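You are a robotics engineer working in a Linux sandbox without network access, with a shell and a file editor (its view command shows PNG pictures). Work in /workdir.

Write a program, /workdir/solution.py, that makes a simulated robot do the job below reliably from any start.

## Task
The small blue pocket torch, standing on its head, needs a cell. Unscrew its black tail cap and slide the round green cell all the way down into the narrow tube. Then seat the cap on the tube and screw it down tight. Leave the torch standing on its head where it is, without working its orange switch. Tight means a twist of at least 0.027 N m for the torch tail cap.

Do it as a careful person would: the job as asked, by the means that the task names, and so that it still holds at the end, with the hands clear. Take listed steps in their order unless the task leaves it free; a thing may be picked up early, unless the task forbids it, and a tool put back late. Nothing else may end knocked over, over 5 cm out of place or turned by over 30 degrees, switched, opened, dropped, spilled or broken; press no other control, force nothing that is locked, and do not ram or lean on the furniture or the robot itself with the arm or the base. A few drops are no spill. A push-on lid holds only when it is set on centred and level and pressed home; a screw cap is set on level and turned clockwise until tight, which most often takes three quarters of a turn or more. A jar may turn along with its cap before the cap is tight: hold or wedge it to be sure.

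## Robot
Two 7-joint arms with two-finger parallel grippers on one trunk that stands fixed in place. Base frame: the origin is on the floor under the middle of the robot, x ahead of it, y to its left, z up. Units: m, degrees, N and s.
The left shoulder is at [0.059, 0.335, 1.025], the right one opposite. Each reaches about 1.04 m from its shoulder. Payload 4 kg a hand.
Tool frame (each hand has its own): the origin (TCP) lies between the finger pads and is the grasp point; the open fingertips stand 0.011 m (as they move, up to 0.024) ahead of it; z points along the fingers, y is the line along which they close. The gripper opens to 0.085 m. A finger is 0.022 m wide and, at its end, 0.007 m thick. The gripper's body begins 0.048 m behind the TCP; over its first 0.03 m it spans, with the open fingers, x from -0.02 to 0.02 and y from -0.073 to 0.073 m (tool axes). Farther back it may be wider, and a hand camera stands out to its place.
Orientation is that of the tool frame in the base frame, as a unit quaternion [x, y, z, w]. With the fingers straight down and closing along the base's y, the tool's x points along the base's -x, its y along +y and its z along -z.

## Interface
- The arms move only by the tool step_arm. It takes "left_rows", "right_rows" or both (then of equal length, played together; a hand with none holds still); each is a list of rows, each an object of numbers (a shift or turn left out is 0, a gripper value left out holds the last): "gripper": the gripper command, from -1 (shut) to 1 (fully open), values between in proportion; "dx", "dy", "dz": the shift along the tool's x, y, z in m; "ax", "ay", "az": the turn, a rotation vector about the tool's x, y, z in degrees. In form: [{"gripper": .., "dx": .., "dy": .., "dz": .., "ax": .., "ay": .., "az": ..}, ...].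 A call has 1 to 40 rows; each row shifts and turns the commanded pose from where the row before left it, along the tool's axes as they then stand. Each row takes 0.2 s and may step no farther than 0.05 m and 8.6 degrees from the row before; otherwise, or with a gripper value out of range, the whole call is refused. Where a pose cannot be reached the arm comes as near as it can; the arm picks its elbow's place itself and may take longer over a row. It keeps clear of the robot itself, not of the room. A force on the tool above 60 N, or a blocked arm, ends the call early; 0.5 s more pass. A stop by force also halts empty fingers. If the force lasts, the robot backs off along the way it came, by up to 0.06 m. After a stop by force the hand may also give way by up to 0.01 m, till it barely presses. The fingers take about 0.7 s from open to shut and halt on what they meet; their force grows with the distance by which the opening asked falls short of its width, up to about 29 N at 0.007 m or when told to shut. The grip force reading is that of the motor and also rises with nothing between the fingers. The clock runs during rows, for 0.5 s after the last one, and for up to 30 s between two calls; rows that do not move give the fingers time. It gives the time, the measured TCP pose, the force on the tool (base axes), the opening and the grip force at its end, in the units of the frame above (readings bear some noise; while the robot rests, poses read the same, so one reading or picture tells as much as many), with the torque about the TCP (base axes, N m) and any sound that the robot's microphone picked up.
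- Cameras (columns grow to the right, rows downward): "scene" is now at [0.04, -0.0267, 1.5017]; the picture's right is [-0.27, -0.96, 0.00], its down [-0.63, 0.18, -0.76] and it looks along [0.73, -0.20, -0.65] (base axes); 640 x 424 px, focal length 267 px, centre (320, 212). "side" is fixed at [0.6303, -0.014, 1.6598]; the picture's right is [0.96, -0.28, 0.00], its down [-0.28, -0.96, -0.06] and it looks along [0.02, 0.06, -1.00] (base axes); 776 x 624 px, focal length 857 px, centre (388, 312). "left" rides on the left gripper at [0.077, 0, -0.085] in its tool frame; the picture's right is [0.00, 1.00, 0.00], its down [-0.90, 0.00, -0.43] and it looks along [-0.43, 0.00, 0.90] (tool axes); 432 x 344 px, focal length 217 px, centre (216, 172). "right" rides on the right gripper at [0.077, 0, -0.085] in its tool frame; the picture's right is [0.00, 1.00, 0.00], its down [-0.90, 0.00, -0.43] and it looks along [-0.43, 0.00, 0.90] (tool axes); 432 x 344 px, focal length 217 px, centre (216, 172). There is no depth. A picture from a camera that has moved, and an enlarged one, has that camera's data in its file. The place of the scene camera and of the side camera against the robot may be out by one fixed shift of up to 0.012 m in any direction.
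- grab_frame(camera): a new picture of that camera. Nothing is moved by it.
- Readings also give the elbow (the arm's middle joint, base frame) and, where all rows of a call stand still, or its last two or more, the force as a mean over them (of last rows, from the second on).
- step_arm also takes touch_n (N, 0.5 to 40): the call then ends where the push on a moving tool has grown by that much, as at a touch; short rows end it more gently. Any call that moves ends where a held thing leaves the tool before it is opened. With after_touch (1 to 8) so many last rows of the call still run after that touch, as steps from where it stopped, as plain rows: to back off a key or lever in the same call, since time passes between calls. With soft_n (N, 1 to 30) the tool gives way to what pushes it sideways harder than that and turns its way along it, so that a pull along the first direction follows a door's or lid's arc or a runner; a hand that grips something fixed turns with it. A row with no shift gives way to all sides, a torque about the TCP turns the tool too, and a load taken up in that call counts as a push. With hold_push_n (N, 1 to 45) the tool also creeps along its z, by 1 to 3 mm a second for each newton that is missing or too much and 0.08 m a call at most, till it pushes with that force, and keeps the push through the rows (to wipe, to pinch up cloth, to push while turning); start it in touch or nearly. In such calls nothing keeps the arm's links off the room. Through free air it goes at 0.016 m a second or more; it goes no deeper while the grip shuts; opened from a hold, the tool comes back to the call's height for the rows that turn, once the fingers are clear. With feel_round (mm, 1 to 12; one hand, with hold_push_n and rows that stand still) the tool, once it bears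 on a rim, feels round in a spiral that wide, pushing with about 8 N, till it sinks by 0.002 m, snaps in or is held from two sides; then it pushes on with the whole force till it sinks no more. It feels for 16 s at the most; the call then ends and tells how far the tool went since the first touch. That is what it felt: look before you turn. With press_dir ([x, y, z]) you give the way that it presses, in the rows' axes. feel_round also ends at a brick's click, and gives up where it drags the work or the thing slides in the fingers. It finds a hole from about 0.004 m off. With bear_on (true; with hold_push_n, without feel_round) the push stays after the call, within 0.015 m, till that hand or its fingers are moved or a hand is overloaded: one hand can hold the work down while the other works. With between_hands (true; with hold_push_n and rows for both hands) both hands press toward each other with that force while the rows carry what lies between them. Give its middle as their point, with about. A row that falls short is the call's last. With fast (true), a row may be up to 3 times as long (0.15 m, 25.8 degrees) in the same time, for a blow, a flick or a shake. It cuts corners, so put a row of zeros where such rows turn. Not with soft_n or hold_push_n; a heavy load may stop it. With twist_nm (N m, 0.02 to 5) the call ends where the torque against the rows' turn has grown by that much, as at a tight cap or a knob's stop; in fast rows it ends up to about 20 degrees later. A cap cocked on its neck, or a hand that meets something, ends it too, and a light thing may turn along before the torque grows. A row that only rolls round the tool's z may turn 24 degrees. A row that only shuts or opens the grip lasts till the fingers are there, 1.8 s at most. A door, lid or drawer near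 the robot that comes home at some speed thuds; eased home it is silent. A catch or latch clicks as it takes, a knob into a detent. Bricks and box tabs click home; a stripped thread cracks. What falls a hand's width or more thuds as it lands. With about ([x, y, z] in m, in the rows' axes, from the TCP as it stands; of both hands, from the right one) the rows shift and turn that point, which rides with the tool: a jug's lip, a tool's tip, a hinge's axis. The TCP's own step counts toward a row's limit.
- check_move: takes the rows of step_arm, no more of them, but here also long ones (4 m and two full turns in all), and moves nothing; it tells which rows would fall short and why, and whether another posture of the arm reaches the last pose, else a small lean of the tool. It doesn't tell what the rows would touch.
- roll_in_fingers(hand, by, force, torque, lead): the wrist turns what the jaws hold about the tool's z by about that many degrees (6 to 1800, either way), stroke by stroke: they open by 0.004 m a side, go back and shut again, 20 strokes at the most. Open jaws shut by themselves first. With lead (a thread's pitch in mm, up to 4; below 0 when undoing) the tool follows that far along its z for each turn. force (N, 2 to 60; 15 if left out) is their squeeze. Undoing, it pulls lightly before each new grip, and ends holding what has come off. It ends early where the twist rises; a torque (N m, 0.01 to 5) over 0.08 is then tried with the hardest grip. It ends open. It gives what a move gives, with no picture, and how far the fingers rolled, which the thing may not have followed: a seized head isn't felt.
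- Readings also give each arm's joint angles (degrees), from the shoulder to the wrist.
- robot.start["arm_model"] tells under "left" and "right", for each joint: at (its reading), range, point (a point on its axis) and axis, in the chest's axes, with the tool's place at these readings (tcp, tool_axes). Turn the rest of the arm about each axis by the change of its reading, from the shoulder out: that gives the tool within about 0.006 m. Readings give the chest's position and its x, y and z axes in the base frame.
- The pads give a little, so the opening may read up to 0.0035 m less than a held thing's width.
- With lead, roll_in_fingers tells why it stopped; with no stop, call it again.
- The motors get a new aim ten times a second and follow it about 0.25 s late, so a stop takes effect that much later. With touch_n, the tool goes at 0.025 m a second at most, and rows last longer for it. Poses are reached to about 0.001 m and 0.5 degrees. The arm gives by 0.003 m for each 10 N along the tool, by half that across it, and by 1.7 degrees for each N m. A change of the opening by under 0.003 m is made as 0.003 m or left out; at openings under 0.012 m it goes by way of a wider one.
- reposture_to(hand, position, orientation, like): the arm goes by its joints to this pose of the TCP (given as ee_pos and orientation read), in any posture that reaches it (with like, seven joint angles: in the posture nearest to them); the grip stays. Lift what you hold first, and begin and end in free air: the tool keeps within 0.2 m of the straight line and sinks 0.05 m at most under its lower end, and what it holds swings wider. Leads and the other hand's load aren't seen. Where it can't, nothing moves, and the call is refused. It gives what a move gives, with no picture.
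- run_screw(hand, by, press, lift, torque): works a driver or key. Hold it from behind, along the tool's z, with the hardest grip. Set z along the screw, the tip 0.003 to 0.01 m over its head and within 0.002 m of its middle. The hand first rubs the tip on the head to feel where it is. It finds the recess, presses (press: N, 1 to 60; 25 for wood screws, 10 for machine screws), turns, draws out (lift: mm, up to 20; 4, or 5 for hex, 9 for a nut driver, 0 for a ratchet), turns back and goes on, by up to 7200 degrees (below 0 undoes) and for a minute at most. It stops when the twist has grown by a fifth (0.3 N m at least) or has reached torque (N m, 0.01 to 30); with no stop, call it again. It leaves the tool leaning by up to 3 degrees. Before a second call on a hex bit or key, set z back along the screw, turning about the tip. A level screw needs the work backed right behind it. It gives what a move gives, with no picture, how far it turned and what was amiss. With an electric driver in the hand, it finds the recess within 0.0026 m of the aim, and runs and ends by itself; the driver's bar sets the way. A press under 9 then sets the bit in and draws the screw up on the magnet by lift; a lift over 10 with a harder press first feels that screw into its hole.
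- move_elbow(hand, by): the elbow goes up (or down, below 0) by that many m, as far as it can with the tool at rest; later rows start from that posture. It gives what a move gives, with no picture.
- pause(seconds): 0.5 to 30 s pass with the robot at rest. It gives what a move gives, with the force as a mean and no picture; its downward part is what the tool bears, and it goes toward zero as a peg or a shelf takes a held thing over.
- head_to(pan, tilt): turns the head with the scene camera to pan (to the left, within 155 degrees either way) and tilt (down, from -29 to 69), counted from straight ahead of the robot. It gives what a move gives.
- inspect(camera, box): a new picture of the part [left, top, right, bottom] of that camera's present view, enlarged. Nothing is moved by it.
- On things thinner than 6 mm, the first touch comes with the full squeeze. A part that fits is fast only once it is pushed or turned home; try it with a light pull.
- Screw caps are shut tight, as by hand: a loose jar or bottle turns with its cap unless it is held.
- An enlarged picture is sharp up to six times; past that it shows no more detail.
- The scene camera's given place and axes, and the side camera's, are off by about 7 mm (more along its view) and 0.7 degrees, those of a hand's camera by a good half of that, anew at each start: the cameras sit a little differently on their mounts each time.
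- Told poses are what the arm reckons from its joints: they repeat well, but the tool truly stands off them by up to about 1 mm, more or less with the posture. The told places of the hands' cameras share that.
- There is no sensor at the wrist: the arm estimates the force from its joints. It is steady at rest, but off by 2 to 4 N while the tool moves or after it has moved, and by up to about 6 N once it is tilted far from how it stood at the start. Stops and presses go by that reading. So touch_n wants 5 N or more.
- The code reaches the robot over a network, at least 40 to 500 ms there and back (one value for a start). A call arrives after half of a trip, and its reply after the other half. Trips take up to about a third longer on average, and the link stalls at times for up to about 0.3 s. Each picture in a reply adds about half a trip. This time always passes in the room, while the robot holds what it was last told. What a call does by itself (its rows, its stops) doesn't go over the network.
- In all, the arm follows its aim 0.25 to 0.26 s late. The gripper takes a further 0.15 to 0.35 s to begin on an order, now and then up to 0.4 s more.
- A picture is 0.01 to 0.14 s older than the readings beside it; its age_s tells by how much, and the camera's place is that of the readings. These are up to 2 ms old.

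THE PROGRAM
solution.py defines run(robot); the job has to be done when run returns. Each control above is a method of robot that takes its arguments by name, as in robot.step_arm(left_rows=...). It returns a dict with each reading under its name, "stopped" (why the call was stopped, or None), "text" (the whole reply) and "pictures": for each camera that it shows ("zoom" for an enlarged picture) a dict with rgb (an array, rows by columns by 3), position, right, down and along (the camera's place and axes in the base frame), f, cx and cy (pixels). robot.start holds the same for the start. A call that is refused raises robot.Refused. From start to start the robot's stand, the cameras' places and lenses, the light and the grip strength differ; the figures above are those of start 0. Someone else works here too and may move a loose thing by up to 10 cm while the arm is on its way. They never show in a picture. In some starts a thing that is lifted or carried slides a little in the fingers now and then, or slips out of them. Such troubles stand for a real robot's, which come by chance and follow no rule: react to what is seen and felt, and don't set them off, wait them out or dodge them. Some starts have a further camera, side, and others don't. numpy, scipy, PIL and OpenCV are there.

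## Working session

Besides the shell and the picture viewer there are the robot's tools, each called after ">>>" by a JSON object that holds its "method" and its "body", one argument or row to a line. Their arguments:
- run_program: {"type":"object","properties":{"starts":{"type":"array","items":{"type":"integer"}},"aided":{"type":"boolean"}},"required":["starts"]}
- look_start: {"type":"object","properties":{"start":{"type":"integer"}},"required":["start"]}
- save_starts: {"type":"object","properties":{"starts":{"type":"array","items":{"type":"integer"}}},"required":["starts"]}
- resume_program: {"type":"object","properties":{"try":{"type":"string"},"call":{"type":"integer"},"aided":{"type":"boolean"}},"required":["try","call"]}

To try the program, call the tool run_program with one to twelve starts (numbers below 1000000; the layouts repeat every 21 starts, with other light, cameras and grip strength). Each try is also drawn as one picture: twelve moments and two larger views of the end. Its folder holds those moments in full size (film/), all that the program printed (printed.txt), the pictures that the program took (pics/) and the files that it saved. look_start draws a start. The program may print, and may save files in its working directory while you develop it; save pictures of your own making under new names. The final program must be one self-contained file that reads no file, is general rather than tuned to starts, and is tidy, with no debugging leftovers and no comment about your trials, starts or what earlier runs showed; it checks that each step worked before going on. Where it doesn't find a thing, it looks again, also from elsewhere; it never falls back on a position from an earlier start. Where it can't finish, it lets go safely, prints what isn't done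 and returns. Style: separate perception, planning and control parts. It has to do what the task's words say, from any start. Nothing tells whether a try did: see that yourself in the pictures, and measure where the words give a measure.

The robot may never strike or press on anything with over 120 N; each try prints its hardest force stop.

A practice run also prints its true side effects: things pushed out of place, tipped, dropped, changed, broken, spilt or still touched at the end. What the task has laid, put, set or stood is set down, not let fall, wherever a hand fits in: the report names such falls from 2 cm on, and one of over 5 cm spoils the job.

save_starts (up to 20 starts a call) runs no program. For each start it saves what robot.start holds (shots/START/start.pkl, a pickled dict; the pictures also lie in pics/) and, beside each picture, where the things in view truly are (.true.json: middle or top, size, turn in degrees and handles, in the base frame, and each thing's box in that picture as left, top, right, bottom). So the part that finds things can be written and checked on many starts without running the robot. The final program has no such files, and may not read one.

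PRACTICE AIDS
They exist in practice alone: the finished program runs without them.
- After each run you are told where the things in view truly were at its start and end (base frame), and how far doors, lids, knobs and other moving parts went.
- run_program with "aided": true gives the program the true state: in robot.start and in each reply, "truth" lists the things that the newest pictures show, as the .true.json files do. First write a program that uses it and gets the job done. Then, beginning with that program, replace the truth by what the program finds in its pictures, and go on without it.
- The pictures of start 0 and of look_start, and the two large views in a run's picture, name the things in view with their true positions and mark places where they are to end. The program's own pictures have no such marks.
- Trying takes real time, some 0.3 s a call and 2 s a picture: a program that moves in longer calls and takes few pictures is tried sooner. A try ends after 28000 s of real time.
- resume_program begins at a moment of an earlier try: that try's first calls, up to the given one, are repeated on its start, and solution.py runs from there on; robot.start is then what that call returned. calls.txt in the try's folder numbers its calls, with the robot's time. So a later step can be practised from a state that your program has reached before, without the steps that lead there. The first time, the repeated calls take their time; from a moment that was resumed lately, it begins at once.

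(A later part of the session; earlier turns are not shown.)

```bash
        """Frames from which the hand's camera sees a point, slanting about so far from straight down."""
        choices = product(np.arange(-90, 91, 15.0), (0, 12, -12, 24), (0, 0.05))
        for turn, more, farther in sorted(choices, key=lambda c: abs(c[0]) + 3 * abs(c[1]) + 900 * c[2]):
            axes = tool_axes(yaw + turn, 25.5 + slant + more)
            frame = Frame(target - axes @ ((span + farther) * CAMERA_AXES[:, 2] + CAMERA_PLACE), axes)
            if self.allows(frame, FULL_OPENING, 0.015) and self.room(frame, FULL_OPENING)[1] > 0.04:
                yield frame

    def barrel_grips(self, mouth):
        """Nearly level grips on the barrel, between the cap and the switch."""
        for yaw in (-70, -60, -80, -50, -40):
            axes = tool_axes(yaw, 80)
            frame = Frame(mouth - 0.0145 * UP - 0.010 * axes[:, 2], axes)
            if self.allows(frame, 0.06) and self.allows(shifted(frame, -0.07 * axes[:, 2]), FULL_OPENING):
                yield frame

    def strokes(self, mouth):
        """Wide swings about the cap, the most upright first."""
        for span, pitch in product((75, 55, 35), (30, 38, 46, 54)):
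            for low in sorted(range(-30, 96 - span, 10), key=abs):
                frames = [cap_pinch(mouth, yaw, pitch) for yaw in np.linspace(low, low + span, 5)]
                if all(self.allows_descent(frame, 0.036, 0.002) for frame in frames):
                    yield Stroke(pitch, low, low + span)

    def free_spots(self, kind, mouth):
        """Bare places on the bench near the torch, on the right hand's side, the best first."""
        crowd = [cKDTree(np.vstack([points[:, :2], [[9.0, 9.0]]])) for points in (self.clutter, self.obstacles)]
        ranked = []
        for span, yaw in product((0.07, 0.095, 0.12, 0.15), range(-180, 1, 15)):
            spot = mouth + span * heading(yaw)
            bare, clear = (tree.query(spot[:2])[0] - max(kind.length / 2, kind.radius) for tree in crowd)
            if bare > 0.02 and clear > (0.035 if kind is CAP else 0.06):
                ranked.append((span - 0.6 * min(bare, 0.08) - 0.3 * min(clear, 0.07)
                               + 0.0002 * abs(yaw + 105), spot))
        return [spot for _, spot in sorted(ranked, key=lambda entry: entry[0])]

    def grips(self, kind, place):
        """The ways to take a part off the bench, the plainest first."""
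        floor, options = self.bench + 0.001, []
        if stands(place.axis):
            top = place.centre + kind.length / 2 * UP
            floor = top[2] - 0.014
            for yaw, back in product(range(-180, 180, 15), (0, 0.004, 0.007)):
                options.append((yaw, top - 0.003 * UP, back, 2 * kind.radius, 100 * back))
        else:
            along = yaw_of(-place.axis)
            shifts = (0, 0.004, 0.008) if kind is CAP else (0, 0.018)
            for turn, back in product((0, 180), shifts):
                options.append((along + turn, place.centre, back, 2 * kind.radius, 20 * back))
            options += [(along + turn, place.centre, 0, kind.length, 0.2) for turn in (90, -90)]
        found = []
        for (yaw, point, back, width, cost), pitch in product(options, (30, 42, 55, -35, -55)):
            frame = pinch(point - back * np.sign(pitch) * heading(yaw), yaw, pitch, width, floor)
            if self.allows_descent(frame, approach_opening(width)):
                crowded = hand_gap(frame, approach_opening(width), self.clutter + 0.012 * UP) < 0.008
                cost += 10 * crowded + 0.3 * (pitch < 0) + abs(pitch) / 200
                cost += abs(attitude(frame.axes, self.side)[1]) / 400
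                found.append(Grip(frame, yaw, pitch, width, to_tool(frame, place), cost))
        return sorted(found, key=lambda grip: grip.cost)

    def deliveries(self, kind, grip, mouth):
        """Frames that hold a gripped part upright at its depth in or on the tube, the best first."""
        lower_end = mouth + (THREAD_PITCH if kind is CAP else -0.028) * UP
        for pitch in (grip.pitch,) if kind is CAP else (grip.pitch, grip.pitch - 90):
            for bearing in sorted(range(-30, 91, 15), key=lambda yaw: abs(yaw - 20)):
                axes = tool_axes(bearing + 180 * (pitch < 0), pitch)
                frame = carrying(grip.held, lower_end + kind.length / 2 * UP, axes)
                if (abs(pitch) < 56 and (axes @ grip.held.axis)[2] > 0.99
                        and hand_bottom(frame, grip.width) > mouth[2] + 0.001
                        and self.allows_descent(frame, grip.width + 0.012, 0.002)):
                    yield frame

    def placings(self, kind, grips, spots):
        """Ways to set a part down in a handier place or posture, as (grip, frame), the best first."""
        ranked = []
        for grip, tumble, yaw in product(grips, (0, -90, 90), range(-180, 180, 15)):
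            axes = tool_axes(yaw, grip.pitch + tumble)
            if abs(grip.pitch + tumble) > 61 or abs(wrapped(yaw_of(axes[:, 2]) - easy_yaw(self.side))) > 80:
                continue
            for rank, spot in enumerate(spots):
                place = resting(kind, spot, axes @ grip.held.axis, self.bench)
                cost = (effort(kind, place) + grip.cost + abs(wrapped(yaw - grip.yaw)) / 600
                        + 0.2 * bool(tumble) + 0.05 * rank)
                ranked.append((cost, grip, carrying(grip.held, place.centre, axes)))
        for _, grip, frame in sorted(ranked, key=lambda entry: entry[0]):
            if self.allows_descent(frame, approach_opening(grip.width)):
                yield grip, frame


E
cat > src/p5_arm.py <<'E'
# ---------------------------------------------------------------------------------------------
# Control: the robot's arms and cameras
# ---------------------------------------------------------------------------------------------

class Setback(Exception):
    """A step didn't work out, and can be tried anew after a fresh look."""


class Link:
    """The robot, with its latest readings."""

    def __init__(self, robot):
        self.robot, self.latest = robot, robot.start

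    def call(self, control, **arguments):
        self.latest = getattr(self.robot, control)(**arguments)
        return self.latest["stopped"]

    def picture(self, camera, pixel=None, half_height=None):
        """A camera's whole picture, or the part round a pixel enlarged."""
        if pixel is None:
            return self.robot.grab_frame(camera=camera)["pictures"][camera]
        size = np.array(np.shape(self.robot.start["pictures"][camera]["rgb"])[1::-1])
        half = size / 2 * np.clip(2 * half_height / size[1], 1 / 6, 1)
        middle = np.clip(pixel, half, size - half)
        box = [int(round(edge)) for edge in (*(middle - half), *(middle + half))]
        return self.robot.inspect(camera=camera, box=box)["pictures"]["zoom"]


class Arm:
    """One arm: where it has been sent, what it carries, and its camera."""

    def __init__(self, link, name):
        self.link, self.name, self.side = link, name, 1 if name == "left" else -1
        self.mount, self.mount_match = Frame(CAMERA_PLACE, CAMERA_AXES), 0.0
        self.offset = np.zeros(3)    # from the arm's own reckoning to the place both arms agree on
        self.bias = np.zeros(3)      # from its position readings to the place its pictures tell
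        self.frame, self.opening = self.measured(), self.reading("width")
        self.kind = self.held = None

    def reading(self, key):
        return self.link.latest[f"{self.name}_{key}"]

    def measured(self):
        return Frame(self.reading("ee_pos") + self.bias + self.offset,
                     Rotation.from_quat(self.reading("orientation")).as_matrix())

    def load(self):
        """Points on the carried part, in the tool frame."""
        return self.kind and cylinder_points(self.held, self.kind.length, self.kind.radius)

    def calibrate(self):
        """Find the camera on its mount, unless that is well known; the fingers must be wide open."""
        if self.mount_match < 0.75:
            mount, match = camera_mount(self.link.picture(self.name, np.array([216, 220]), 90))
            if match > max(self.mount_match, 0.4):
                self.mount, self.mount_match = mount, match

    def look(self, target=None, radius=0.035):
        """A view from the hand's camera: all of it, or enlarged round a point."""
        pixel = half_height = None
        if target is not None:
            lens = self.link.robot.start["pictures"][self.name]
            local = ((target - self.frame.position) @ self.frame.axes - self.mount.position) @ self.mount.axes
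            scale = lens["f"] / max(local[2], 0.03)
            pixel, half_height = [lens["cx"], lens["cy"]] + scale * local[:2], scale * radius
        picture = self.link.picture(self.name, pixel, half_height)
        told = np.column_stack([picture["right"], picture["down"], picture["along"]])
        axes = Rotation.from_matrix(told @ CAMERA_AXES.T).as_matrix()
        position = picture["position"] - axes @ CAMERA_PLACE
        self.bias, self.frame = position - self.reading("ee_pos"), Frame(position + self.offset, axes)
        return View(picture, self.frame.position + axes @ self.mount.position, axes @ self.mount.axes)

    def path(self, stops, step=0.04, turn=8.0, pivot=None):
        if pivot is None:
            pivot = self.held.centre if self.kind else FINGERTIPS
        return [frame for a, b in zip([self.frame] + stops, stops)
                for frame in glide(a, b, self.side, pivot, step, turn)]

    def rows(self, frames):
        rows = []
        for a, b in zip([self.frame] + frames, frames):
            turn = np.degrees(Rotation.from_matrix(a.axes.T @ b.axes).as_rotvec())
            values = np.r_[(b.position - a.position) @ a.axes, turn]
            rows.append(dict(zip(("dx", "dy", "dz", "ax", "ay", "az"), values.tolist())))
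        return rows

    def can_pass(self, stops):
        """Ask the robot whether the arm can go through these frames."""
        frames = self.path(stops, 0.1, 25.0)
        frames = frames[::-1][::int(np.ceil(len(frames) / 40))][::-1]
        try:
            reply = self.link.robot.check_move(**{f"{self.name}_rows": self.rows(frames)})
        except self.link.robot.Refused:
            return False
        return "fall short" not in reply["text"]

    def send(self, rows, **stops):
        stopped = self.link.call("step_arm", **{f"{self.name}_rows": rows}, **stops)
        if stopped:
            self.frame = self.measured()
        if self.kind and ("left the tool" in (stopped or "") or self.reading("width") < 0.007):
            name, self.kind = self.kind.name, None
            raise Setback(f"the {name} slipped out of the fingers")
        if stopped and not (stops and "as much as was asked" in stopped):
            raise Setback(f"the {self.name} arm {stopped}")
        return bool(stopped)

    def move(self, stops, opening=None, step=0.04, settle=1, pivot=None):
        """Go through some frames, and make sure of having arrived."""
        frames = self.path(stops, step, pivot=pivot)
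        frames += frames[-1:] * settle
        for first in range(0, len(frames), 40):
            rows = self.rows(frames[first:first + 40])
            if opening is not None:
                rows[0]["gripper"], self.opening = 2 * opening / FULL_OPENING - 1, opening
            self.frame = frames[first:first + 40][-1]
            self.send(rows)
            actual = self.measured()
            if (distance(actual.position, self.frame.position) > 0.008
                    or Rotation.from_matrix(actual.axes.T @ self.frame.axes).magnitude() > np.radians(3.5)):
                self.frame = actual
                raise Setback(f"the {self.name} arm fell short")

    def feel_to(self, goal, force=6.0):
        """Creep toward a frame till something is touched; gives the distance that is left."""
        for _ in range(2):
            rows = self.rows(self.path([goal], 0.004))
            self.frame = goal
            if not self.send(rows, touch_n=force) or distance(self.frame.position, goal.position) < 0.003:
                break
        return distance(self.frame.position, goal.position)

    def open(self, opening):
        self.kind, self.opening = None, opening
        self.send([{"gripper": 2 * opening / FULL_OPENING - 1}])

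    def close_on(self, width, what):
        self.send([{"gripper": -1}])
        self.opening = self.reading("width")
        if abs(self.opening - width) > 0.0035:
            self.open(min(approach_opening(width), FULL_OPENING))
            raise Setback(f"the {self.name} hand didn't get hold of the {what}")

    def keep_elbow_up(self):
        sag = SHOULDER[2] + 0.03 - self.reading("elbow")[2]
        if sag > 0:
            self.link.call("move_elbow", hand=self.name, by=float(sag + 0.08))


E
cat > src/p6_job.py <<'E'
# ---------------------------------------------------------------------------------------------
# Control: the job, step by step
# ---------------------------------------------------------------------------------------------

def first(candidates, test, what, limit=8):
    """The first of some plans that passes a test."""
    for candidate in islice(candidates, limit):
        if test(candidate):
            return candidate
    raise Setback(f"no way was found to {what}")


class Job:
    def __init__(self, robot):
        self.link = Link(robot)
        self.left, self.right = Arm(self.link, "left"), Arm(self.link, "right")
        self.homes = {arm: arm.frame for arm in (self.left, self.right)}
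        self.mouth = self.clutter = self.stroke = None
        self.loose = {}           # where the parts on the bench were last seen
        self.lost_at = {}         # where to begin looking for the others
        self.steadied = False     # the left hand holds the barrel
        self.capped = True
        self.thread = 360.0       # the turn that it took to free the cap

    @property
    def bench(self):
        return self.mouth[2] - MOUTH_HEIGHT

    # ----- getting about

    def workspace(self, arm, without=()):
        other = self.left if arm is self.right else self.right
        points = [hand_points(other.frame, other.opening)]
        if "torch" not in without:
            points.append(torch_points(self.mouth, CAP_HEIGHT if self.capped else CELL_PROUD))
        points += [cylinder_points(place, kind.length, kind.radius)
                   for kind, place in self.loose.items() if kind not in without]
        clutter = np.zeros((0, 3)) if self.clutter is None else self.clutter
        return Workspace(arm.side, self.bench, np.vstack(points), clutter)

    def route(self, arm, goal, opening=None):
        return self.workspace(arm).route(arm.frame, goal, max(arm.opening, opening or 0), arm.load())

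    def travel(self, arm, goal, opening=None):
        stops = self.route(arm, goal, opening)
        if stops is None:
            raise Setback(f"the {arm.name} hand found no clear way")
        arm.move(stops, opening, step=0.025 if arm.kind else 0.04)

    def go_to_one(self, arm, goals, what, opening=FULL_OPENING):
        """Go to the first of some frames that the arm has a clear way to."""
        routes = (self.route(arm, goal, opening) for goal in goals)
        arm.move(first(routes, lambda stops: stops and arm.can_pass(stops), what), opening)
        arm.keep_elbow_up()

    def view_from(self, arm, target, span, slant, yaw=None):
        yaw = easy_yaw(arm.side) if yaw is None else yaw
        self.go_to_one(arm, self.workspace(arm).viewpoints(target, span, slant, yaw), "get a view")
        arm.calibrate()

    def stand_back(self, arm):
        """Take an empty hand up and away to its own side of the torch."""
        spots = (self.mouth + [x, y * arm.side, 0.16] for x, y in ((-0.1, 0.25), (-0.17, 0.3), (-0.2, 0.2)))
        self.go_to_one(arm, (Frame(spot, tool_axes(2 * easy_yaw(arm.side), 40)) for spot in spots), "stand back")

    # ----- the torch

    def torch_edges(self):
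        return capped_torch_edges if self.capped else open_torch_edges

    def search_torch(self):
        """Look round with the head, then with the hands, until the torch is seen."""
        for pan, tilt in ((0, 45), (35, 45), (-35, 45), (0, 65), (0, 25)):
            self.link.call("head_to", pan=pan, tilt=tilt)
            view = View(self.link.picture("scene", np.array([320, 212]), 80))
            mouth = find_torch(view, self.torch_edges(), self.mouth)
            if mouth is not None:
                return mouth
        for arm in (self.left, self.right):
            mouth = find_torch(arm.look(), self.torch_edges(), self.mouth)
            if mouth is not None:
                return mouth
        for arm in (self.left, self.right):
            arm.move([shifted(arm.frame, [-0.03, 0.06 * arm.side, 0.05])])
        raise Setback("the torch wasn't found")

    def see_torch(self, arm):
        """Measure the torch from where a hand is; gives how far it is from where it was believed."""
        mouth = find_torch(arm.look(self.mouth - 0.03 * UP, 0.06), self.torch_edges(), self.mouth)
        if mouth is None:
            mouth = find_torch(arm.look(), self.torch_edges(), self.mouth)
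        if mouth is None:
            self.mouth = self.search_torch()
            raise Setback("the torch wasn't where it had been")
        moved, self.mouth = distance(mouth, self.mouth), mouth
        return moved

    def survey(self):
        """Find the torch, the cell and the bare parts of the bench."""
        for arm in (self.left, self.right):
            arm.calibrate()
        self.mouth = self.search_torch()
        for _ in range(3):
            self.view_from(self.right, self.mouth - 0.03 * UP, 0.23, 40)
            if self.see_torch(self.right) < 0.03:
                break
        middle = self.mouth + [-0.04, -0.06, -MOUTH_HEIGHT]
        self.view_from(self.right, middle, 0.38, 0, yaw=0)
        view, known = self.right.look(), [torch_points(self.mouth, CAP_HEIGHT)]
        self.lost_at[CELL] = middle
        if self.pick_out(self.right, CELL, view):
            known.append(cylinder_points(self.loose[CELL], CELL_LENGTH, CELL_RADIUS))
        self.clutter = bench_clutter(view, self.bench, middle, np.vstack(known))

    def steady_torch(self):
        """Take the barrel in the left hand, and bring both hands' cameras to agree on the torch."""
        if self.steadied:
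            return
        left, right = self.left, self.right
        if distance(right.frame.position, self.mouth) < 0.15:
            self.stand_back(right)
        for back, opening, slack in ((0.07, FULL_OPENING, 0.03), (0.03, 0.07, 0.006), (0.0, 0.06, 0.003)):
            grips = self.workspace(left, ["torch"]).barrel_grips(self.mouth)
            frames = (shifted(grip, -back * grip.axes[:, 2]) for grip in grips)
            if back > 0.05:
                self.go_to_one(left, frames, "reach the torch")
                left.calibrate()
            else:
                left.move([min(frames, key=lambda frame: distance(frame.axes, left.frame.axes).sum())],
                          opening, step=0.02)
            if self.see_torch(left) > slack:
                raise Setback("the torch had moved")
        left.close_on(2 * BARREL_RADIUS, "torch")
        self.steadied = True
        self.see_torch(left)
        by_left = self.mouth
        self.view_from(right, self.mouth - 0.02 * UP, 0.19, 32, yaw=45)
        if self.see_torch(right) > 0.006:
            self.mouth = by_left
            raise Setback("the hands' cameras disagree on the torch")
        left.offset = left.offset + self.mouth - by_left
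        left.frame = shifted(left.frame, self.mouth - by_left)

    def release_torch(self):
        self.steadied = False
        self.left.open(0.06)
        self.left.move([shifted(self.left.frame, -0.07 * self.left.frame.axes[:, 2])], step=0.02)

    def tube_state(self):
        """What the left hand's camera sees at the mouth: "empty", "loaded" or "covered"."""
        view = self.left.look(self.mouth + 0.004 * UP, 0.022)
        place, match = align([view], mouth_edges, Place(self.mouth, UP), ANYWHERE, 0.002)
        proud, above = (ring_share(view, green, place.centre + height * UP, CELL_RADIUS)
                        for height in (CELL_PROUD / 4, CELL_PROUD + 0.004))
        if match < 0.3 or above > 0.2 or distance(place.centre, self.mouth) > 0.004:
            return "covered"
        return "loaded" if proud > 0.3 else "empty"

    # ----- loose parts

    def pick_out(self, arm, kind, view):
        """Enlarge the likely patches of a view, until one turns out to be the part."""
        near = self.lost_at[kind]
        for middle, _ in patches(view, kind, self.bench, near)[:3]:
            if self.study(arm, kind, middle):
                return True
        return False

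    def study(self, arm, kind, near):
        place = find_loose(arm.look(near, 0.04), kind, self.bench, near, self.loose.pop(kind, None))
        if place is not None:
            self.loose[kind], self.lost_at[kind] = place, place.centre
        return place is not None

    def search(self, kind):
        """Look for a part from above and from the sides, at last with the left hand out of the way."""
        spot = np.r_[self.lost_at[kind][:2], self.bench]
        for arm, slant, yaw in ((self.right, 0, 30), (self.right, 35, 80), (self.right, 35, -10),
                                (self.left, 0, -30), (self.left, 35, -80), (self.right, 12, 30)):
            if arm is self.left:
                self.make_way_for(arm)
            elif not self.steadied:
                self.make_way_for(arm)
            self.view_from(arm, spot, 0.3, slant, yaw)
            if self.pick_out(arm, kind, arm.look()):
                return
        raise Setback(f"the {kind.name} wasn't found")

    def make_way_for(self, arm):
        if self.steadied:
            self.release_torch()
        other = self.left if arm is self.right else self.right
        if distance(other.frame.position, self.mouth) < 0.25:
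            self.stand_back(other)

    def pick_up(self, arm, kind, grip):
        planned, opening = self.loose[kind], approach_opening(grip.width)
        self.travel(arm, shifted(grip.frame, HOVER * UP), opening)
        if not self.study(arm, kind, planned.centre):
            raise Setback(f"the {kind.name} wasn't where it had been")
        seen = self.loose[kind]
        if distance(seen.centre, planned.centre) > 0.007 or angle_between(seen.axis, planned.axis) > 10:
            raise Setback(f"the {kind.name} lay otherwise than was thought")
        turn = swing(planned.axis, seen.axis)
        frame = Frame(seen.centre + turn @ (grip.frame.position - planned.centre), turn @ grip.frame.axes)
        arm.move([shifted(frame, 0.016 * UP)], step=0.02, settle=0)
        if arm.feel_to(frame) > 0.003:
            raise Setback(f"the fingers met something beside the {kind.name}")
        del self.loose[kind]
        arm.close_on(grip.width, kind.name)
        arm.kind, arm.held = kind, to_tool(arm.frame, seen)

    def put_down(self, arm, frame):
        kind, opening = arm.kind, approach_opening(arm.opening)
        self.lost_at[kind] = from_tool(frame, arm.held).centre
        self.travel(arm, shifted(frame, 0.008 * UP))
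        arm.feel_to(shifted(frame, -0.001 * UP), 5.0)
        place = from_tool(arm.frame, arm.held)
        axis = np.sign(place.axis[2]) * UP if stands(place.axis) else heading(yaw_of(place.axis))
        arm.open(opening)
        self.loose[kind] = resting(kind, place.centre, axis, self.bench)
        arm.move([shifted(arm.frame, HOVER * UP)], step=0.02)
        self.study(arm, kind, place.centre)

    def park(self, arm):
        """Set the part in a hand down on a bare spot."""
        space = self.workspace(arm)
        yaw, bearing, lean = attitude(arm.frame.axes, arm.side) + [easy_yaw(arm.side), easy_yaw(arm.side), 0]
        pitch = lean if abs(wrapped(yaw - bearing)) < 90 else -lean
        grip = Grip(arm.frame, yaw, pitch, arm.opening, arm.held, 0.0)
        frames = (frame for _, frame in space.placings(arm.kind, [grip], space.free_spots(arm.kind, self.mouth)[:6]))
        self.put_down(arm, first(frames, lambda frame: self.route(arm, shifted(frame, 0.008 * UP)),
                                 f"park the {arm.kind.name}"))

    def passes(self, arm, grip, frame):
        return arm.can_pass([shifted(grip.frame, HOVER * UP), grip.frame, shifted(grip.frame, HOVER * UP),
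                             shifted(frame, HOVER * UP), frame])

    def rearrange(self, kind):
        """Move or turn a part that can't go to the torch as it lies."""
        for arm, alone in ((self.right, False), (self.right, True), (self.left, True)):
            if alone:
                self.make_way_for(arm)
            space = self.workspace(arm, [kind])
            spots = self.workspace(self.right, [kind]).free_spots(kind, self.mouth)[:4]
            plans = space.placings(kind, space.grips(kind, self.loose[kind])[:30], spots)
            for grip, frame in islice(plans, 0, 60, 6):
                if self.passes(arm, grip, frame):
                    self.pick_up(arm, kind, grip)
                    arm.move([shifted(arm.frame, 0.008 * UP)], settle=0)
                    self.put_down(arm, frame)
                    if arm is self.left:
                        self.stand_back(arm)
                    return
        raise Setback(f"no way was found to take hold of the {kind.name}")

    def fetch(self, kind):
        """Take a part in the right hand; gives the tool's axes that stand it upright over the tube."""
        for _ in range(8):
            if kind not in self.loose:
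                self.search(kind)
            at_torch = self.workspace(self.right, [kind, "torch"])
            plans = ((grip, frame) for grip in self.workspace(self.right, [kind]).grips(kind, self.loose[kind])
                     for frame in islice(at_torch.deliveries(kind, grip, self.mouth), 2))
            plan = next((plan for plan in islice(plans, 6) if self.passes(self.right, *plan)), None)
            if plan is None:
                self.rearrange(kind)
            elif not self.steadied:
                self.steady_torch()
            else:
                self.pick_up(self.right, kind, plan[0])
                return plan[1].axes
        raise Setback(f"the {kind.name} couldn't be brought into a handy posture")

    def see_held(self, kind):
        """Measure the part in the right hand against the torch's mouth, with both hands' cameras."""
        believed = from_tool(self.right.frame, self.right.held)
        views = [arm.look((believed.centre + self.mouth) / 2, 0.034) for arm in (self.right, self.left)]
        for view in views if kind is CELL else views[1:]:
            rim, match = align([view], open_torch_edges, Place(self.mouth, UP), slides(*view.axes.T[:2]), 0.002)
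            if match > 0.25:
                view.origin = view.origin + self.mouth - rim.centre
        seen = from_tool(self.right.frame, self.right.held)
        for reach in (0.008 if kind is CELL else 0.004, 0.002):
            seen, match = align(views, kind.edges, seen, ANYWHERE + turns(self.right.frame.axes[:, 1]), reach)
        if match < 0.3:
            raise Setback(f"the {kind.name} couldn't be made out in the fingers")
        self.right.held = to_tool(self.right.frame, seen)
        return seen

    def bring_over_mouth(self, kind, axes, gap):
        """Carry the held part to the torch, and set it upright and centred so far over the mouth."""
        arm, half = self.right, kind.length / 2
        self.lost_at[kind] = from_tool(arm.frame, arm.held).centre
        low = np.r_[self.lost_at[kind][:2], self.bench + half + 0.012]
        stops = [shifted(arm.frame, 0.012 * UP)]
        space = self.workspace(arm)
        goals = [carrying(arm.held, low, axes), carrying(arm.held, self.mouth + (half + gap + 0.008) * UP, axes)]
        if space.allows(goals[0], arm.opening, 0.012):
            stops += space.route(stops[-1], goals[0], arm.opening, arm.load()) or []
        onward = space.route(stops[-1], goals[1], arm.opening, arm.load())
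        if onward is None:
            raise Setback(f"no clear way was found for the {kind.name}")
        arm.move(stops + onward, step=0.025)
        self.lost_at[kind] = self.mouth
        target = self.mouth + gap * UP
        for _ in range(6):
            seen = self.see_held(kind)
            end = seen.centre - half * seen.axis
            if distance(end[:2], target[:2]) < 0.0006 and angle_between(seen.axis, UP) < 2.0:
                return
            turn = swing(seen.axis, UP)
            arm.move([Frame(target + turn @ (arm.frame.position - end), turn @ arm.frame.axes)], step=0.008)
        raise Setback(f"the {kind.name} couldn't be centred over the tube")

    # ----- the cap on its thread

    def reach_cap(self, yaw_choice):
        """Choose the strokes, and put the open right hand round the cap at one end of them."""
        arm = self.right

        def frames(stroke):
            ends = [cap_pinch(self.mouth, yaw, stroke.pitch) for yaw in (stroke.low, stroke.high)]
            return ends if yaw_choice == "low" else ends[::-1]

        self.stroke = first(self.workspace(arm, ["torch"]).strokes(self.mouth),
                            lambda stroke: arm.can_pass([shifted(frames(stroke)[0], HOVER * UP)] + frames(stroke)),
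                            "turn the cap")
        start = frames(self.stroke)[0]
        self.travel(arm, shifted(start, 0.024 * UP), 0.04)
        return start

    def swing_cap(self, yaw, height):
        """Swing the right hand about the torch's axis."""
        goal = cap_pinch(self.mouth + height * UP, yaw, self.stroke.pitch)
        self.right.move([goal], settle=0, pivot=(self.mouth - goal.position) @ goal.axes)

    def cap_comes_off(self):
        """Pull lightly on the gripped cap; if it stays on, the pull is eased again."""
        arms, held_at = (self.right, self.left), self.right.frame
        before = [arm.reading("ee_pos")[2] for arm in arms]
        self.right.move([shifted(held_at, 0.004 * UP)], step=0.002, settle=2)
        rise = [arm.reading("ee_pos")[2] - height for arm, height in zip(arms, before)]
        if rise[0] - rise[1] > 0.0027:
            return True
        self.right.move([held_at], settle=0)
        return False

    def unscrew(self):
        arm, turned = self.right, 0.0
        if arm.feel_to(self.reach_cap("low")) > 0.003:
            raise Setback("the fingers met something beside the cap")
        _, low, high = self.stroke
        while turned < 1500:
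            arm.close_on(2 * CAP_RADIUS, "cap")
            turned += high - low
            height = min(turned / 360, 1.0) * THREAD_PITCH
            self.swing_cap(high, height)
            if turned > 260 and self.cap_comes_off():
                self.thread, self.capped = turned, False
                arm.kind = CAP
                arm.held = to_tool(arm.frame, Place(self.mouth + (height + 0.004 + CAP_HEIGHT / 2) * UP, UP))
                self.lost_at[CAP] = self.mouth
                if arm.feel_to(shifted(arm.frame, 0.010 * UP), 8.0) < 0.002:
                    return
                arm.kind, self.capped = None, True
            arm.open(0.034)
            self.swing_cap(low, height)
        raise Setback("the cap didn't come off")

    def see_cap(self):
        """The cap on or about the mouth, as both hands' cameras see it, or None."""
        believed = Place(self.mouth + (CAP_HEIGHT / 2 + THREAD_PITCH) * UP, UP)
        views = [arm.look(believed.centre, 0.03) for arm in (self.right, self.left)]
        seen, match = believed, 0.0
        for reach in (0.006, 0.003):
            seen, match = align(views, cap_edges, seen, ANYWHERE + turns(*np.eye(3)[:2]), reach)
        return seen if match > 0.35 else None

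    def screw_down(self):
        """Turn the seated cap until it takes the torch along against the left hand's grip."""
        arm, turned = self.right, 0.0
        if arm.feel_to(shifted(self.reach_cap("high"), THREAD_PITCH * UP)) > 0.003:
            raise Setback("the fingers met something beside the cap")
        _, low, high = self.stroke
        free_turn = self.thread - (high - low)
        while True:
            arm.close_on(2 * CAP_RADIUS, "cap")
            yaw, bearing = high, None
            while yaw > low:
                if bearing is None and turned >= free_turn - 1:
                    bearing = self.see_switch()
                step = min(yaw - low, max(free_turn - turned, 11.0))
                yaw, turned = yaw - step, turned + step
                self.swing_cap(yaw, max(0.0, 1 - turned / 360) * THREAD_PITCH)
                now = None if bearing is None else self.see_switch()
                if now is not None and wrapped(bearing - now) > 4.0 or turned > self.thread + 60:
                    return
            arm.open(0.034)
            self.swing_cap(high, max(0.0, 1 - turned / 360) * THREAD_PITCH)

    def see_switch(self):
        return switch_bearing(self.left.look(self.mouth + (SWITCH_HEIGHT - MOUTH_HEIGHT) * UP, 0.02), self.mouth)

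    # ----- the steps

    def take_cap_off(self):
        self.steady_torch()
        if self.tube_state() == "covered":
            self.capped = True
            self.unscrew()
            self.park(self.right)
            if self.tube_state() == "covered":
                raise Setback("the tube is still covered")
        self.capped = False

    def put_cell_in(self):
        self.steady_torch()
        if self.tube_state() == "loaded":
            return
        arm = self.right
        self.bring_over_mouth(CELL, self.fetch(CELL), 0.004)
        tip = from_tool(arm.frame, arm.held).centre[2] - CELL_LENGTH / 2
        depth = min(hand_bottom(arm.frame, arm.opening) - self.mouth[2] - 0.0015,
                    tip - (self.mouth[2] + CELL_PROUD - CELL_LENGTH))
        if tip - depth + arm.feel_to(shifted(arm.frame, -depth * UP)) > self.mouth[2] - 0.015:
            raise Setback("the cell caught on the tube")
        arm.open(0.028)
        arm.move([shifted(arm.frame, HOVER * UP)], step=0.02)
        if self.tube_state() != "loaded":
            raise Setback("the cell didn't slide all the way down")

    def put_cap_on(self):
        arm = self.right
        self.steady_torch()
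        if not self.capped:
            self.bring_over_mouth(CAP, self.fetch(CAP), CELL_PROUD + 0.003)
            bottom = from_tool(arm.frame, arm.held).centre[2] - CAP_HEIGHT / 2
            arm.feel_to(shifted(arm.frame, (self.mouth[2] + THREAD_PITCH / 2 - bottom) * UP), 5.0)
            arm.open(0.04)
            self.capped = True
            arm.move([shifted(arm.frame, 0.024 * UP)], step=0.02)
        cap = self.see_cap()
        self.screw_down()
        arm.open(0.04)
        arm.move([shifted(arm.frame, 0.024 * UP)], step=0.02)
        cap = self.see_cap()

    def clear_hands(self):
        self.stand_back(self.right)
        if self.steadied:
            self.release_torch()
        self.see_torch(self.left)
        self.stand_back(self.left)

    def recover(self):
        """After a setback, get each free hand up and empty, with nothing let fall."""
        for arm in (self.right,) if self.steadied else (self.right, self.left):
            if arm.kind:
                arm.move([shifted(arm.frame, 0.012 * UP)], step=0.01)
                self.park(arm)
                continue
            arm.open(min(max(arm.opening, arm.reading("width") + 0.012, 0.035), FULL_OPENING))
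            if self.mouth is not None and hand_bottom(arm.frame, arm.opening) < self.mouth[2] + 0.03:
                if attitude(arm.frame.axes, arm.side)[2] > 70:
                    arm.move([shifted(arm.frame, -0.05 * arm.frame.axes[:, 2])], step=0.02)
                else:
                    arm.move([shifted(arm.frame, HOVER * UP)], step=0.02)

    def attempt(self, step, tries):
        for _ in range(tries):
            try:
                step()
                return True
            except (Setback, self.link.robot.Refused) as setback:
                print(f"Setback: {setback}.")
            try:
                self.recover()
            except (Setback, self.link.robot.Refused) as setback:
                print(f"Setback: {setback}.")
        return False


def run(robot):
    job = Job(robot)
    steps = [("find the torch", job.survey, 4), ("take the cap off", job.take_cap_off, 6),
             ("put the cell in", job.put_cell_in, 14), ("screw the cap on", job.put_cap_on, 10)]
    undone = []
    for name, step, tries in steps:
        if undone or not job.attempt(step, tries):
            undone.append(name)
    if job.mouth is not None and not job.attempt(job.clear_hands, 3):
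        undone.append("clear the hands")
    print(f"Not done: {', '.join(undone)}." if undone else "The cell is in and the cap is tight.")
E
python - <<'E'
s=open('/workdir/src/p1_geom.py').read()
a=s.index("def torch_points")
s=s[:a]+'''def torch_points(mouth, proud):
    """Points on the torch, with whatever stands so far proud of its mouth."""
    barrel = Place(mouth + (proud - 0.03) / 2 * UP, UP)
    head = Place(mouth - (MOUTH_HEIGHT - 0.023) * UP, UP)
    return np.vstack([cylinder_points(barrel, proud + 0.03, CAP_RADIUS), cylinder_points(head, 0.046, 0.018)])


'''
open('/workdir/src/p1_geom.py','w').write(s)
E
sed -i 's/^from itertools import product/from itertools import islice, product/' src/p0_head.py
cat > dev/hooks.py <<'E'


# ======== DEV HOOKS ========
import pickle as _pk, time as _time, functools as _ft, traceback as _tb
np.set_printoptions(precision=1,suppress=True,linewidth=200)
_S=dict(n=0,job=None,truth={},depth=0,views=[])
def _t(): return _S['job'].link.latest['time']
def _note(reply):
    for t in reply.get('truth') or []: _S['truth'][t['name']]=t
def _tr(name):
    t=_S['truth'].get(name); return t and f"{np.array(t['centre'])*1000} y{t.get('yaw')} t{t.get('tilt')}"
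def _fmt(v):
    if isinstance(v,Place): return f"{v.centre*1000} ax(y{yaw_of(v.axis):.0f} t{angle_between(v.axis,UP):.1f})"
    if isinstance(v,Frame): return f"F{v.position*1000} {attitude(v.axes,-1)+[30,30,0]}"
    if isinstance(v,Grip): return f"G(y{v.yaw:.0f} p{v.pitch} w{v.width} c{v.cost:.2f})"
    if isinstance(v,Kind): return v.name
    if isinstance(v,Arm): return v.name
    if isinstance(v,np.ndarray): return str(v*1000) if v.ndim==1 else '[..]'
    if isinstance(v,float): return f"{v:.4g}"
    if isinstance(v,View): return f"v{v.n}"
    return str(v)[:40]
_vi=View.__init__
def _vinit(s,picture,origin=None,axes=None):
    _vi(s,picture,origin,axes); _S['n']+=1; s.n=_S['n']
    _pk.dump(dict(pic={k:v for k,v in picture.items() if k!='rgb'},png=cv2.imencode('.png',np.asarray(picture['rgb']))[1],origin=s.origin,axes=s.axes,truth=dict(_S['truth']),
        mouth=_S['job'] and _S['job'].mouth,arms=_S['job'] and {a.name:(tuple(a.frame),a.opening,a.held and tuple(a.held)) for a in (_S['job'].left,_S['job'].right)}),open(f'v{s.n:03d}.pkl','wb'))
View.__init__=_vinit
_al=align
def align(views,edges_of,place,freedom,reach=0.003):
    out=_al(views,edges_of,place,freedom,reach); _S['last']=out
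    _S['views'].append(([v.n for v in views],[v.origin for v in views],edges_of.__name__,tuple(out[0]),out[1],_S.get('fn')))
    return out
def _wrap(cls,name,extra=None):
    f=getattr(cls,name)
    def g(s,*a,**k):
        t0=_time.process_time(); _S['depth']+=1; old=_S.get('fn'); _S['fn']=name; r='EXC'
        try:
            r=f(s,*a,**k); return r
        finally:
            _S['depth']-=1; _S['fn']=old
            print(f"{_t():6.1f} {' '*_S['depth']}{name}({' '.join(map(_fmt,a))}) -> {_fmt(r)} {extra(s,*a) if extra and r is not 'EXC' else ''} v{_S['n']} cpu{_time.process_time()-t0:.1f}")
    setattr(cls,name,g)
_N={'cap':'torch tail cap','cell':'rechargeable cell'}
_q=lambda: f"q{_S['last'][1]:.2f}"
_wrap(Job,'search_torch'); _wrap(Job,'see_torch',lambda s,a:f"{s.mouth*1000} {_q()} T {_tr('pocket torch')}")
_wrap(Job,'study',lambda s,a,k,n:f"{_fmt(s.loose.get(k))} T {_tr(_N[k.name])}")
_wrap(Job,'see_held',lambda s,k:f"{_q()} off {(from_tool(s.right.frame,s.right.held).centre-s.mouth)*1000} T {_tr(_N[k.name])}")
_wrap(Job,'see_cap',lambda s:f"{_q()} off {(_S['last'][0].centre-s.mouth)*1000} T {_tr(_N['cap'])}")
_wrap(Job,'see_switch',lambda s:f"T {_S['truth'].get('pocket torch',{}).get('yaw')} cap {_S['truth'].get(_N['cap'],{}).get('yaw')} Tz {s.left.reading('wrist_torque')[2]} {s.right.reading('wrist_torque')[2]}")
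_el=lambda s,*a:f"elbows {s.left.reading('elbow')[2]:.2f} {s.right.reading('elbow')[2]:.2f} q7 {s.left.reading('joint angles')[6]} {s.right.reading('joint angles')[6]}"
for _n in ('survey','steady_torch','unscrew','bring_over_mouth','screw_down','pick_up','put_down','clear_hands'): _wrap(Job,_n,_el)
for _n in ('tube_state','search','rearrange','cap_comes_off','release_torch'): _wrap(Job,_n)
_wrap(Job,'reach_cap',lambda s,*a:str(s.stroke)); _wrap(Arm,'feel_to'); _wrap(Arm,'calibrate',lambda s:f"{s.name} {(s.mount.position-CAMERA_PLACE)*1000} {s.mount_match:.2f}")
for _n in ('hollow_look','ring_share'):
    def _mk(f):
        def g(*a):
            r=f(*a); print(f"         {f.__name__} v{a[0].n} {r:.3f}"); return r
        return g
    globals()[_n]=_mk(globals()[_n])
_ji=Job.__init__
def _jinit(s,robot): _S['job']=None; _ji(s,robot); _S['job']=s
Job.__init__=_jinit
class _Robot:
    def __init__(s,r): s._r=r; s.start=r.start; s.Refused=r.Refused; _note(r.start)
    def __getattr__(s,n):
        def g(**k):
            r=getattr(s._r,n)(**k); _note(r)
            if n=='check_move' and 'every row' not in r['text']: print('        check_move:',r['text'][:150].replace('\n',' '))
            if r.get('stopped') and 'as much as' not in r['stopped']: print('        stopped:',r['stopped'][:110])
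            for l in r['text'].split('\n'):
                if 'sound' in l or 'heard' in l: print('        ',l[:100])
            return r
        return g
_run=run
def run(robot):
    import sys,io
    real=sys.stdout; buf=io.StringIO(); sys.stdout=buf
    try: (globals().get('scenario') or _run)(_Robot(robot))
    except Exception: print(_tb.format_exc())
    finally:
        sys.stdout=real; open('log.txt','w').write(buf.getvalue()); _pk.dump(_S['views'],open('fits.pkl','wb'))
        L=buf.getvalue().split('\n'); print(sum(l.startswith('Setback') for l in L),'setbacks;',L[-2][:150])
E
sed -i "s/r is not 'EXC'/not (isinstance(r,str) and r=='EXC')/" dev/hooks.py
cat > build.sh <<'E'
#!/bin/bash
cd /workdir; cat src/p*.py > clean.py
if [ "$1" = clean ]; then cp clean.py solution.py; else cat clean.py dev/hooks.py $1 > solution.py; fi
python -c "import solution" && wc -l clean.py
E
chmod +x build.sh; ./build.sh
```

```text
1380 clean.py
```

>>> {"method": "run_program", "body": {
  "starts": [3],
  "aided": true
}}

```text
start 3: the program ran to its end; ended at 54 s after 44 calls; force stops 0; side effects: none; picture: runs/018_start3/film.png
truly, at the start (base frame, m): pocket torch middle [0.73, 0.1, 0.798], turned -90.0 degrees; rechargeable cell middle [0.71, -0.05, 0.767], turned 90.0 degrees; pocket torch tube top [0.73, 0.1, 0.79], turned -90.0 degrees; torch tail cap middle [0.73, 0.1, 0.844], turned -90.0 degrees; pocket torch switch middle [0.715, 0.1, 0.802], slid to -0.0 (shut 0.0, open 0.006)
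truly, at the end (base frame, m): pocket torch middle [0.73, 0.1, 0.798], turned -90.0 degrees; rechargeable cell middle [0.71, -0.05, 0.767], turned 90.0 degrees; pocket torch tube top [0.73, 0.1, 0.79], turned -90.0 degrees; torch tail cap middle [0.73, 0.1, 0.844], turned -90.0 degrees; pocket torch switch middle [0.715, 0.1, 0.802], slid to -0.0 (shut 0.0, open 0.006); stylus middle [0.87, -0.301, 0.764], turned 75.0 degrees; torch reflector middle [0.961, -0.157, 0.777], turned -58.0 degrees; cell tester sliding contact middle [0.94, 0.495, 0.79], slid to 0.0 (shut 0.0, open 0.012); treble knob middle [0.899, 0.152, 0.771], turned to 50.0 degrees (shut -135.0, open 135.0); cell tester middle [0.96, 0.455, 0.776], turned -90.0 degrees; bass knob middle [0.904, 0.133, 0.771], turned to -0.0 degrees (shut -135.0, open 135.0); black lamp wire middle [0.989, -0.137, 0.782]; red clip jaw middle [0.98, -0.079, 0.767], turned to -0.0 degrees (shut 0.0, open 14.0); sponge middle [0.72, 0.7, 0.776]; yellow lamp wire middle [0.995, -0.147, 0.779]; red clip middle [0.979, -0.079, 0.764], turned 164.0 degrees
truly, parts that move: pocket torch switch slides from 0 (shut) to 6 (open) mm: -0 at the start, -0 to -0 on the way, -0 at the end; volume knob turns from 0 (shut) to 270 (open) degrees: 70 at the start, 70 to 70 on the way, 70 at the end; bass knob turns from -135 (shut) to 135 (open) degrees: -0 at the start, -0 to -0 on the way, -0 at the end; treble knob turns from -135 (shut) to 135 (open) degrees: 50 at the start, 50 to 50 on the way, 50 at the end; red clip jaw turns from 0 (shut) to 14 (open) degrees: -0 at the start, -0 to -0 on the way, -0 at the end; small black clip jaw turns from 0 (shut) to 14 (open) degrees: -0 at the start, -0 to -0 on the way, -0 at the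 end; cell tester sliding contact slides from 0 (shut) to 12 (open) mm: 0 at the start, 0 to 0 on the way, 0 at the end
6 setbacks; Not done: take the cap off, put the cell in, screw the cap on.
```

```bash
cd /workdir; ls; cat runs/018_start3/log.txt | head -120; wc -l src/*.py
```

```text
build.sh
clean.py
dev
pics
runs
shots
solution.py
src
start0
tools_montage.py
viz
   0.0  calibrate() -> None left [-0.6  1.6  0.7] 0.98 v1 cpu0.1
   0.0  calibrate() -> None right [-2.   2.7  0.7] 0.99 v2 cpu0.1
   2.3  search_torch() -> [750.6 109.9 817.1]  v3 cpu0.3
   8.5  calibrate() -> None right [-2.   2.7  0.7] 0.99 v3 cpu0.0
   8.5  see_torch(right) -> 0.02866 [731.  100.3 835.5] q0.85 T [730. 100. 798.] y-90.0 t0 v4 cpu0.3
  12.9  calibrate() -> None right [-2.   2.7  0.7] 0.99 v4 cpu0.0
  12.9  study(right cell [895.8  49.1 766.5]) -> False None T [710. -50. 767.] y90.0 t0 v6 cpu0.0
  12.9 survey() -> None elbows 1.39 1.30 q7 143.4 -18.0 v6 cpu0.8
  21.8  calibrate() -> None left [-0.6  1.6  0.7] 0.98 v6 cpu0.0
  21.8  see_torch(left) -> 0.001773 [729.2  99.9 835.5] q0.92 T [730. 100. 798.] y-90.0 t0 v7 cpu0.2
  24.1  see_torch(left) -> 0.0001988 [729.3 100.  835.4] q0.87 T [730. 100. 798.] y-90.0 t0 v8 cpu0.2
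  26.1  see_torch(left) -> 0.0003037 [729.4 100.3 835.4] q0.75 T [730. 100. 798.] y-90.0 t0 v9 cpu0.2
  28.4  see_torch(left) -> 0.0001641 [729.2 100.3 835.4] q0.70 T [730. 100. 798.] y-90.0 t0 v10 cpu0.3
  32.7  calibrate() -> None right [-2.   2.7  0.7] 0.99 v10 cpu0.0
  32.7  see_torch(right) -> 0.001785 [731.  100.7 835.2] q0.58 T [730. 100. 798.] y-90.0 t0 v11 cpu0.1
  32.7 steady_torch() -> None elbows 1.12 1.24 q7 147.0 56.1 v11 cpu1.1
         ring_share v12 0.000
         ring_share v12 0.000
  32.7 tube_state() -> covered  v12 cpu0.0
  32.7  reach_cap(low) -> EXC  v12 cpu0.1
  32.7 unscrew() -> EXC  v12 cpu0.1
Setback: no way was found to turn the cap.
  36.3 steady_torch() -> None elbows 1.12 1.27 q7 147.0 55.1 v12 cpu0.0
         ring_share v13 0.004
         ring_share v13 0.000
  36.3 tube_state() -> covered  v13 cpu0.0
  36.3  reach_cap(low) -> EXC  v13 cpu0.2
  36.3 unscrew() -> EXC  v13 cpu0.2
Setback: no way was found to turn the cap.
  37.9 steady_torch() -> None elbows 1.12 1.27 q7 147.0 55.1 v13 cpu0.0
         ring_share v14 0.000
         ring_share v14 0.000
  37.9 tube_state() -> covered  v14 cpu0.0
  37.9  reach_cap(low) -> EXC  v14 cpu0.1
  37.9 unscrew() -> EXC  v14 cpu0.1
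Setback: no way was found to turn the cap.
  39.5 steady_torch() -> None elbows 1.12 1.27 q7 147.0 55.1 v14 cpu0.0
         ring_share v15 0.000
         ring_share v15 0.000
  39.5 tube_state() -> covered  v15 cpu0.0
  39.5  reach_cap(low) -> EXC  v15 cpu0.1
  39.5 unscrew() -> EXC  v15 cpu0.1
Setback: no way was found to turn the cap.
  41.1 steady_torch() -> None elbows 1.12 1.27 q7 147.0 55.1 v15 cpu0.0
         ring_share v16 0.000
         ring_share v16 0.000
  41.1 tube_state() -> covered  v16 cpu0.0
  41.1  reach_cap(low) -> EXC  v16 cpu0.1
  41.1 unscrew() -> EXC  v16 cpu0.1
Setback: no way was found to turn the cap.
  42.7 steady_torch() -> None elbows 1.12 1.27 q7 147.0 55.1 v16 cpu0.0
         ring_share v17 0.000
         ring_share v17 0.000
  42.7 tube_state() -> covered  v17 cpu0.0
  42.7  reach_cap(low) -> EXC  v17 cpu0.1
  42.7 unscrew() -> EXC  v17 cpu0.1
Setback: no way was found to turn the cap.
  50.3  release_torch() -> None  v17 cpu0.0
  50.3  see_torch(left) -> 0.0007886 [731.   99.9 835.5] q0.93 T [730. 100. 798.] y-90.0 t0 v18 cpu0.2
  53.8 clear_hands() -> None elbows 1.38 1.37 q7 101.2 62.0 v18 cpu0.2
Not done: take the cap off, put the cell in, screw the cap on.
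   15 src/p0_head.py
   87 src/p1_geom.py
  233 src/p2_vision.py
  145 src/p3_find.py
  256 src/p4_plan.py
  150 src/p5_arm.py
  494 src/p6_job.py
 1380 total
```

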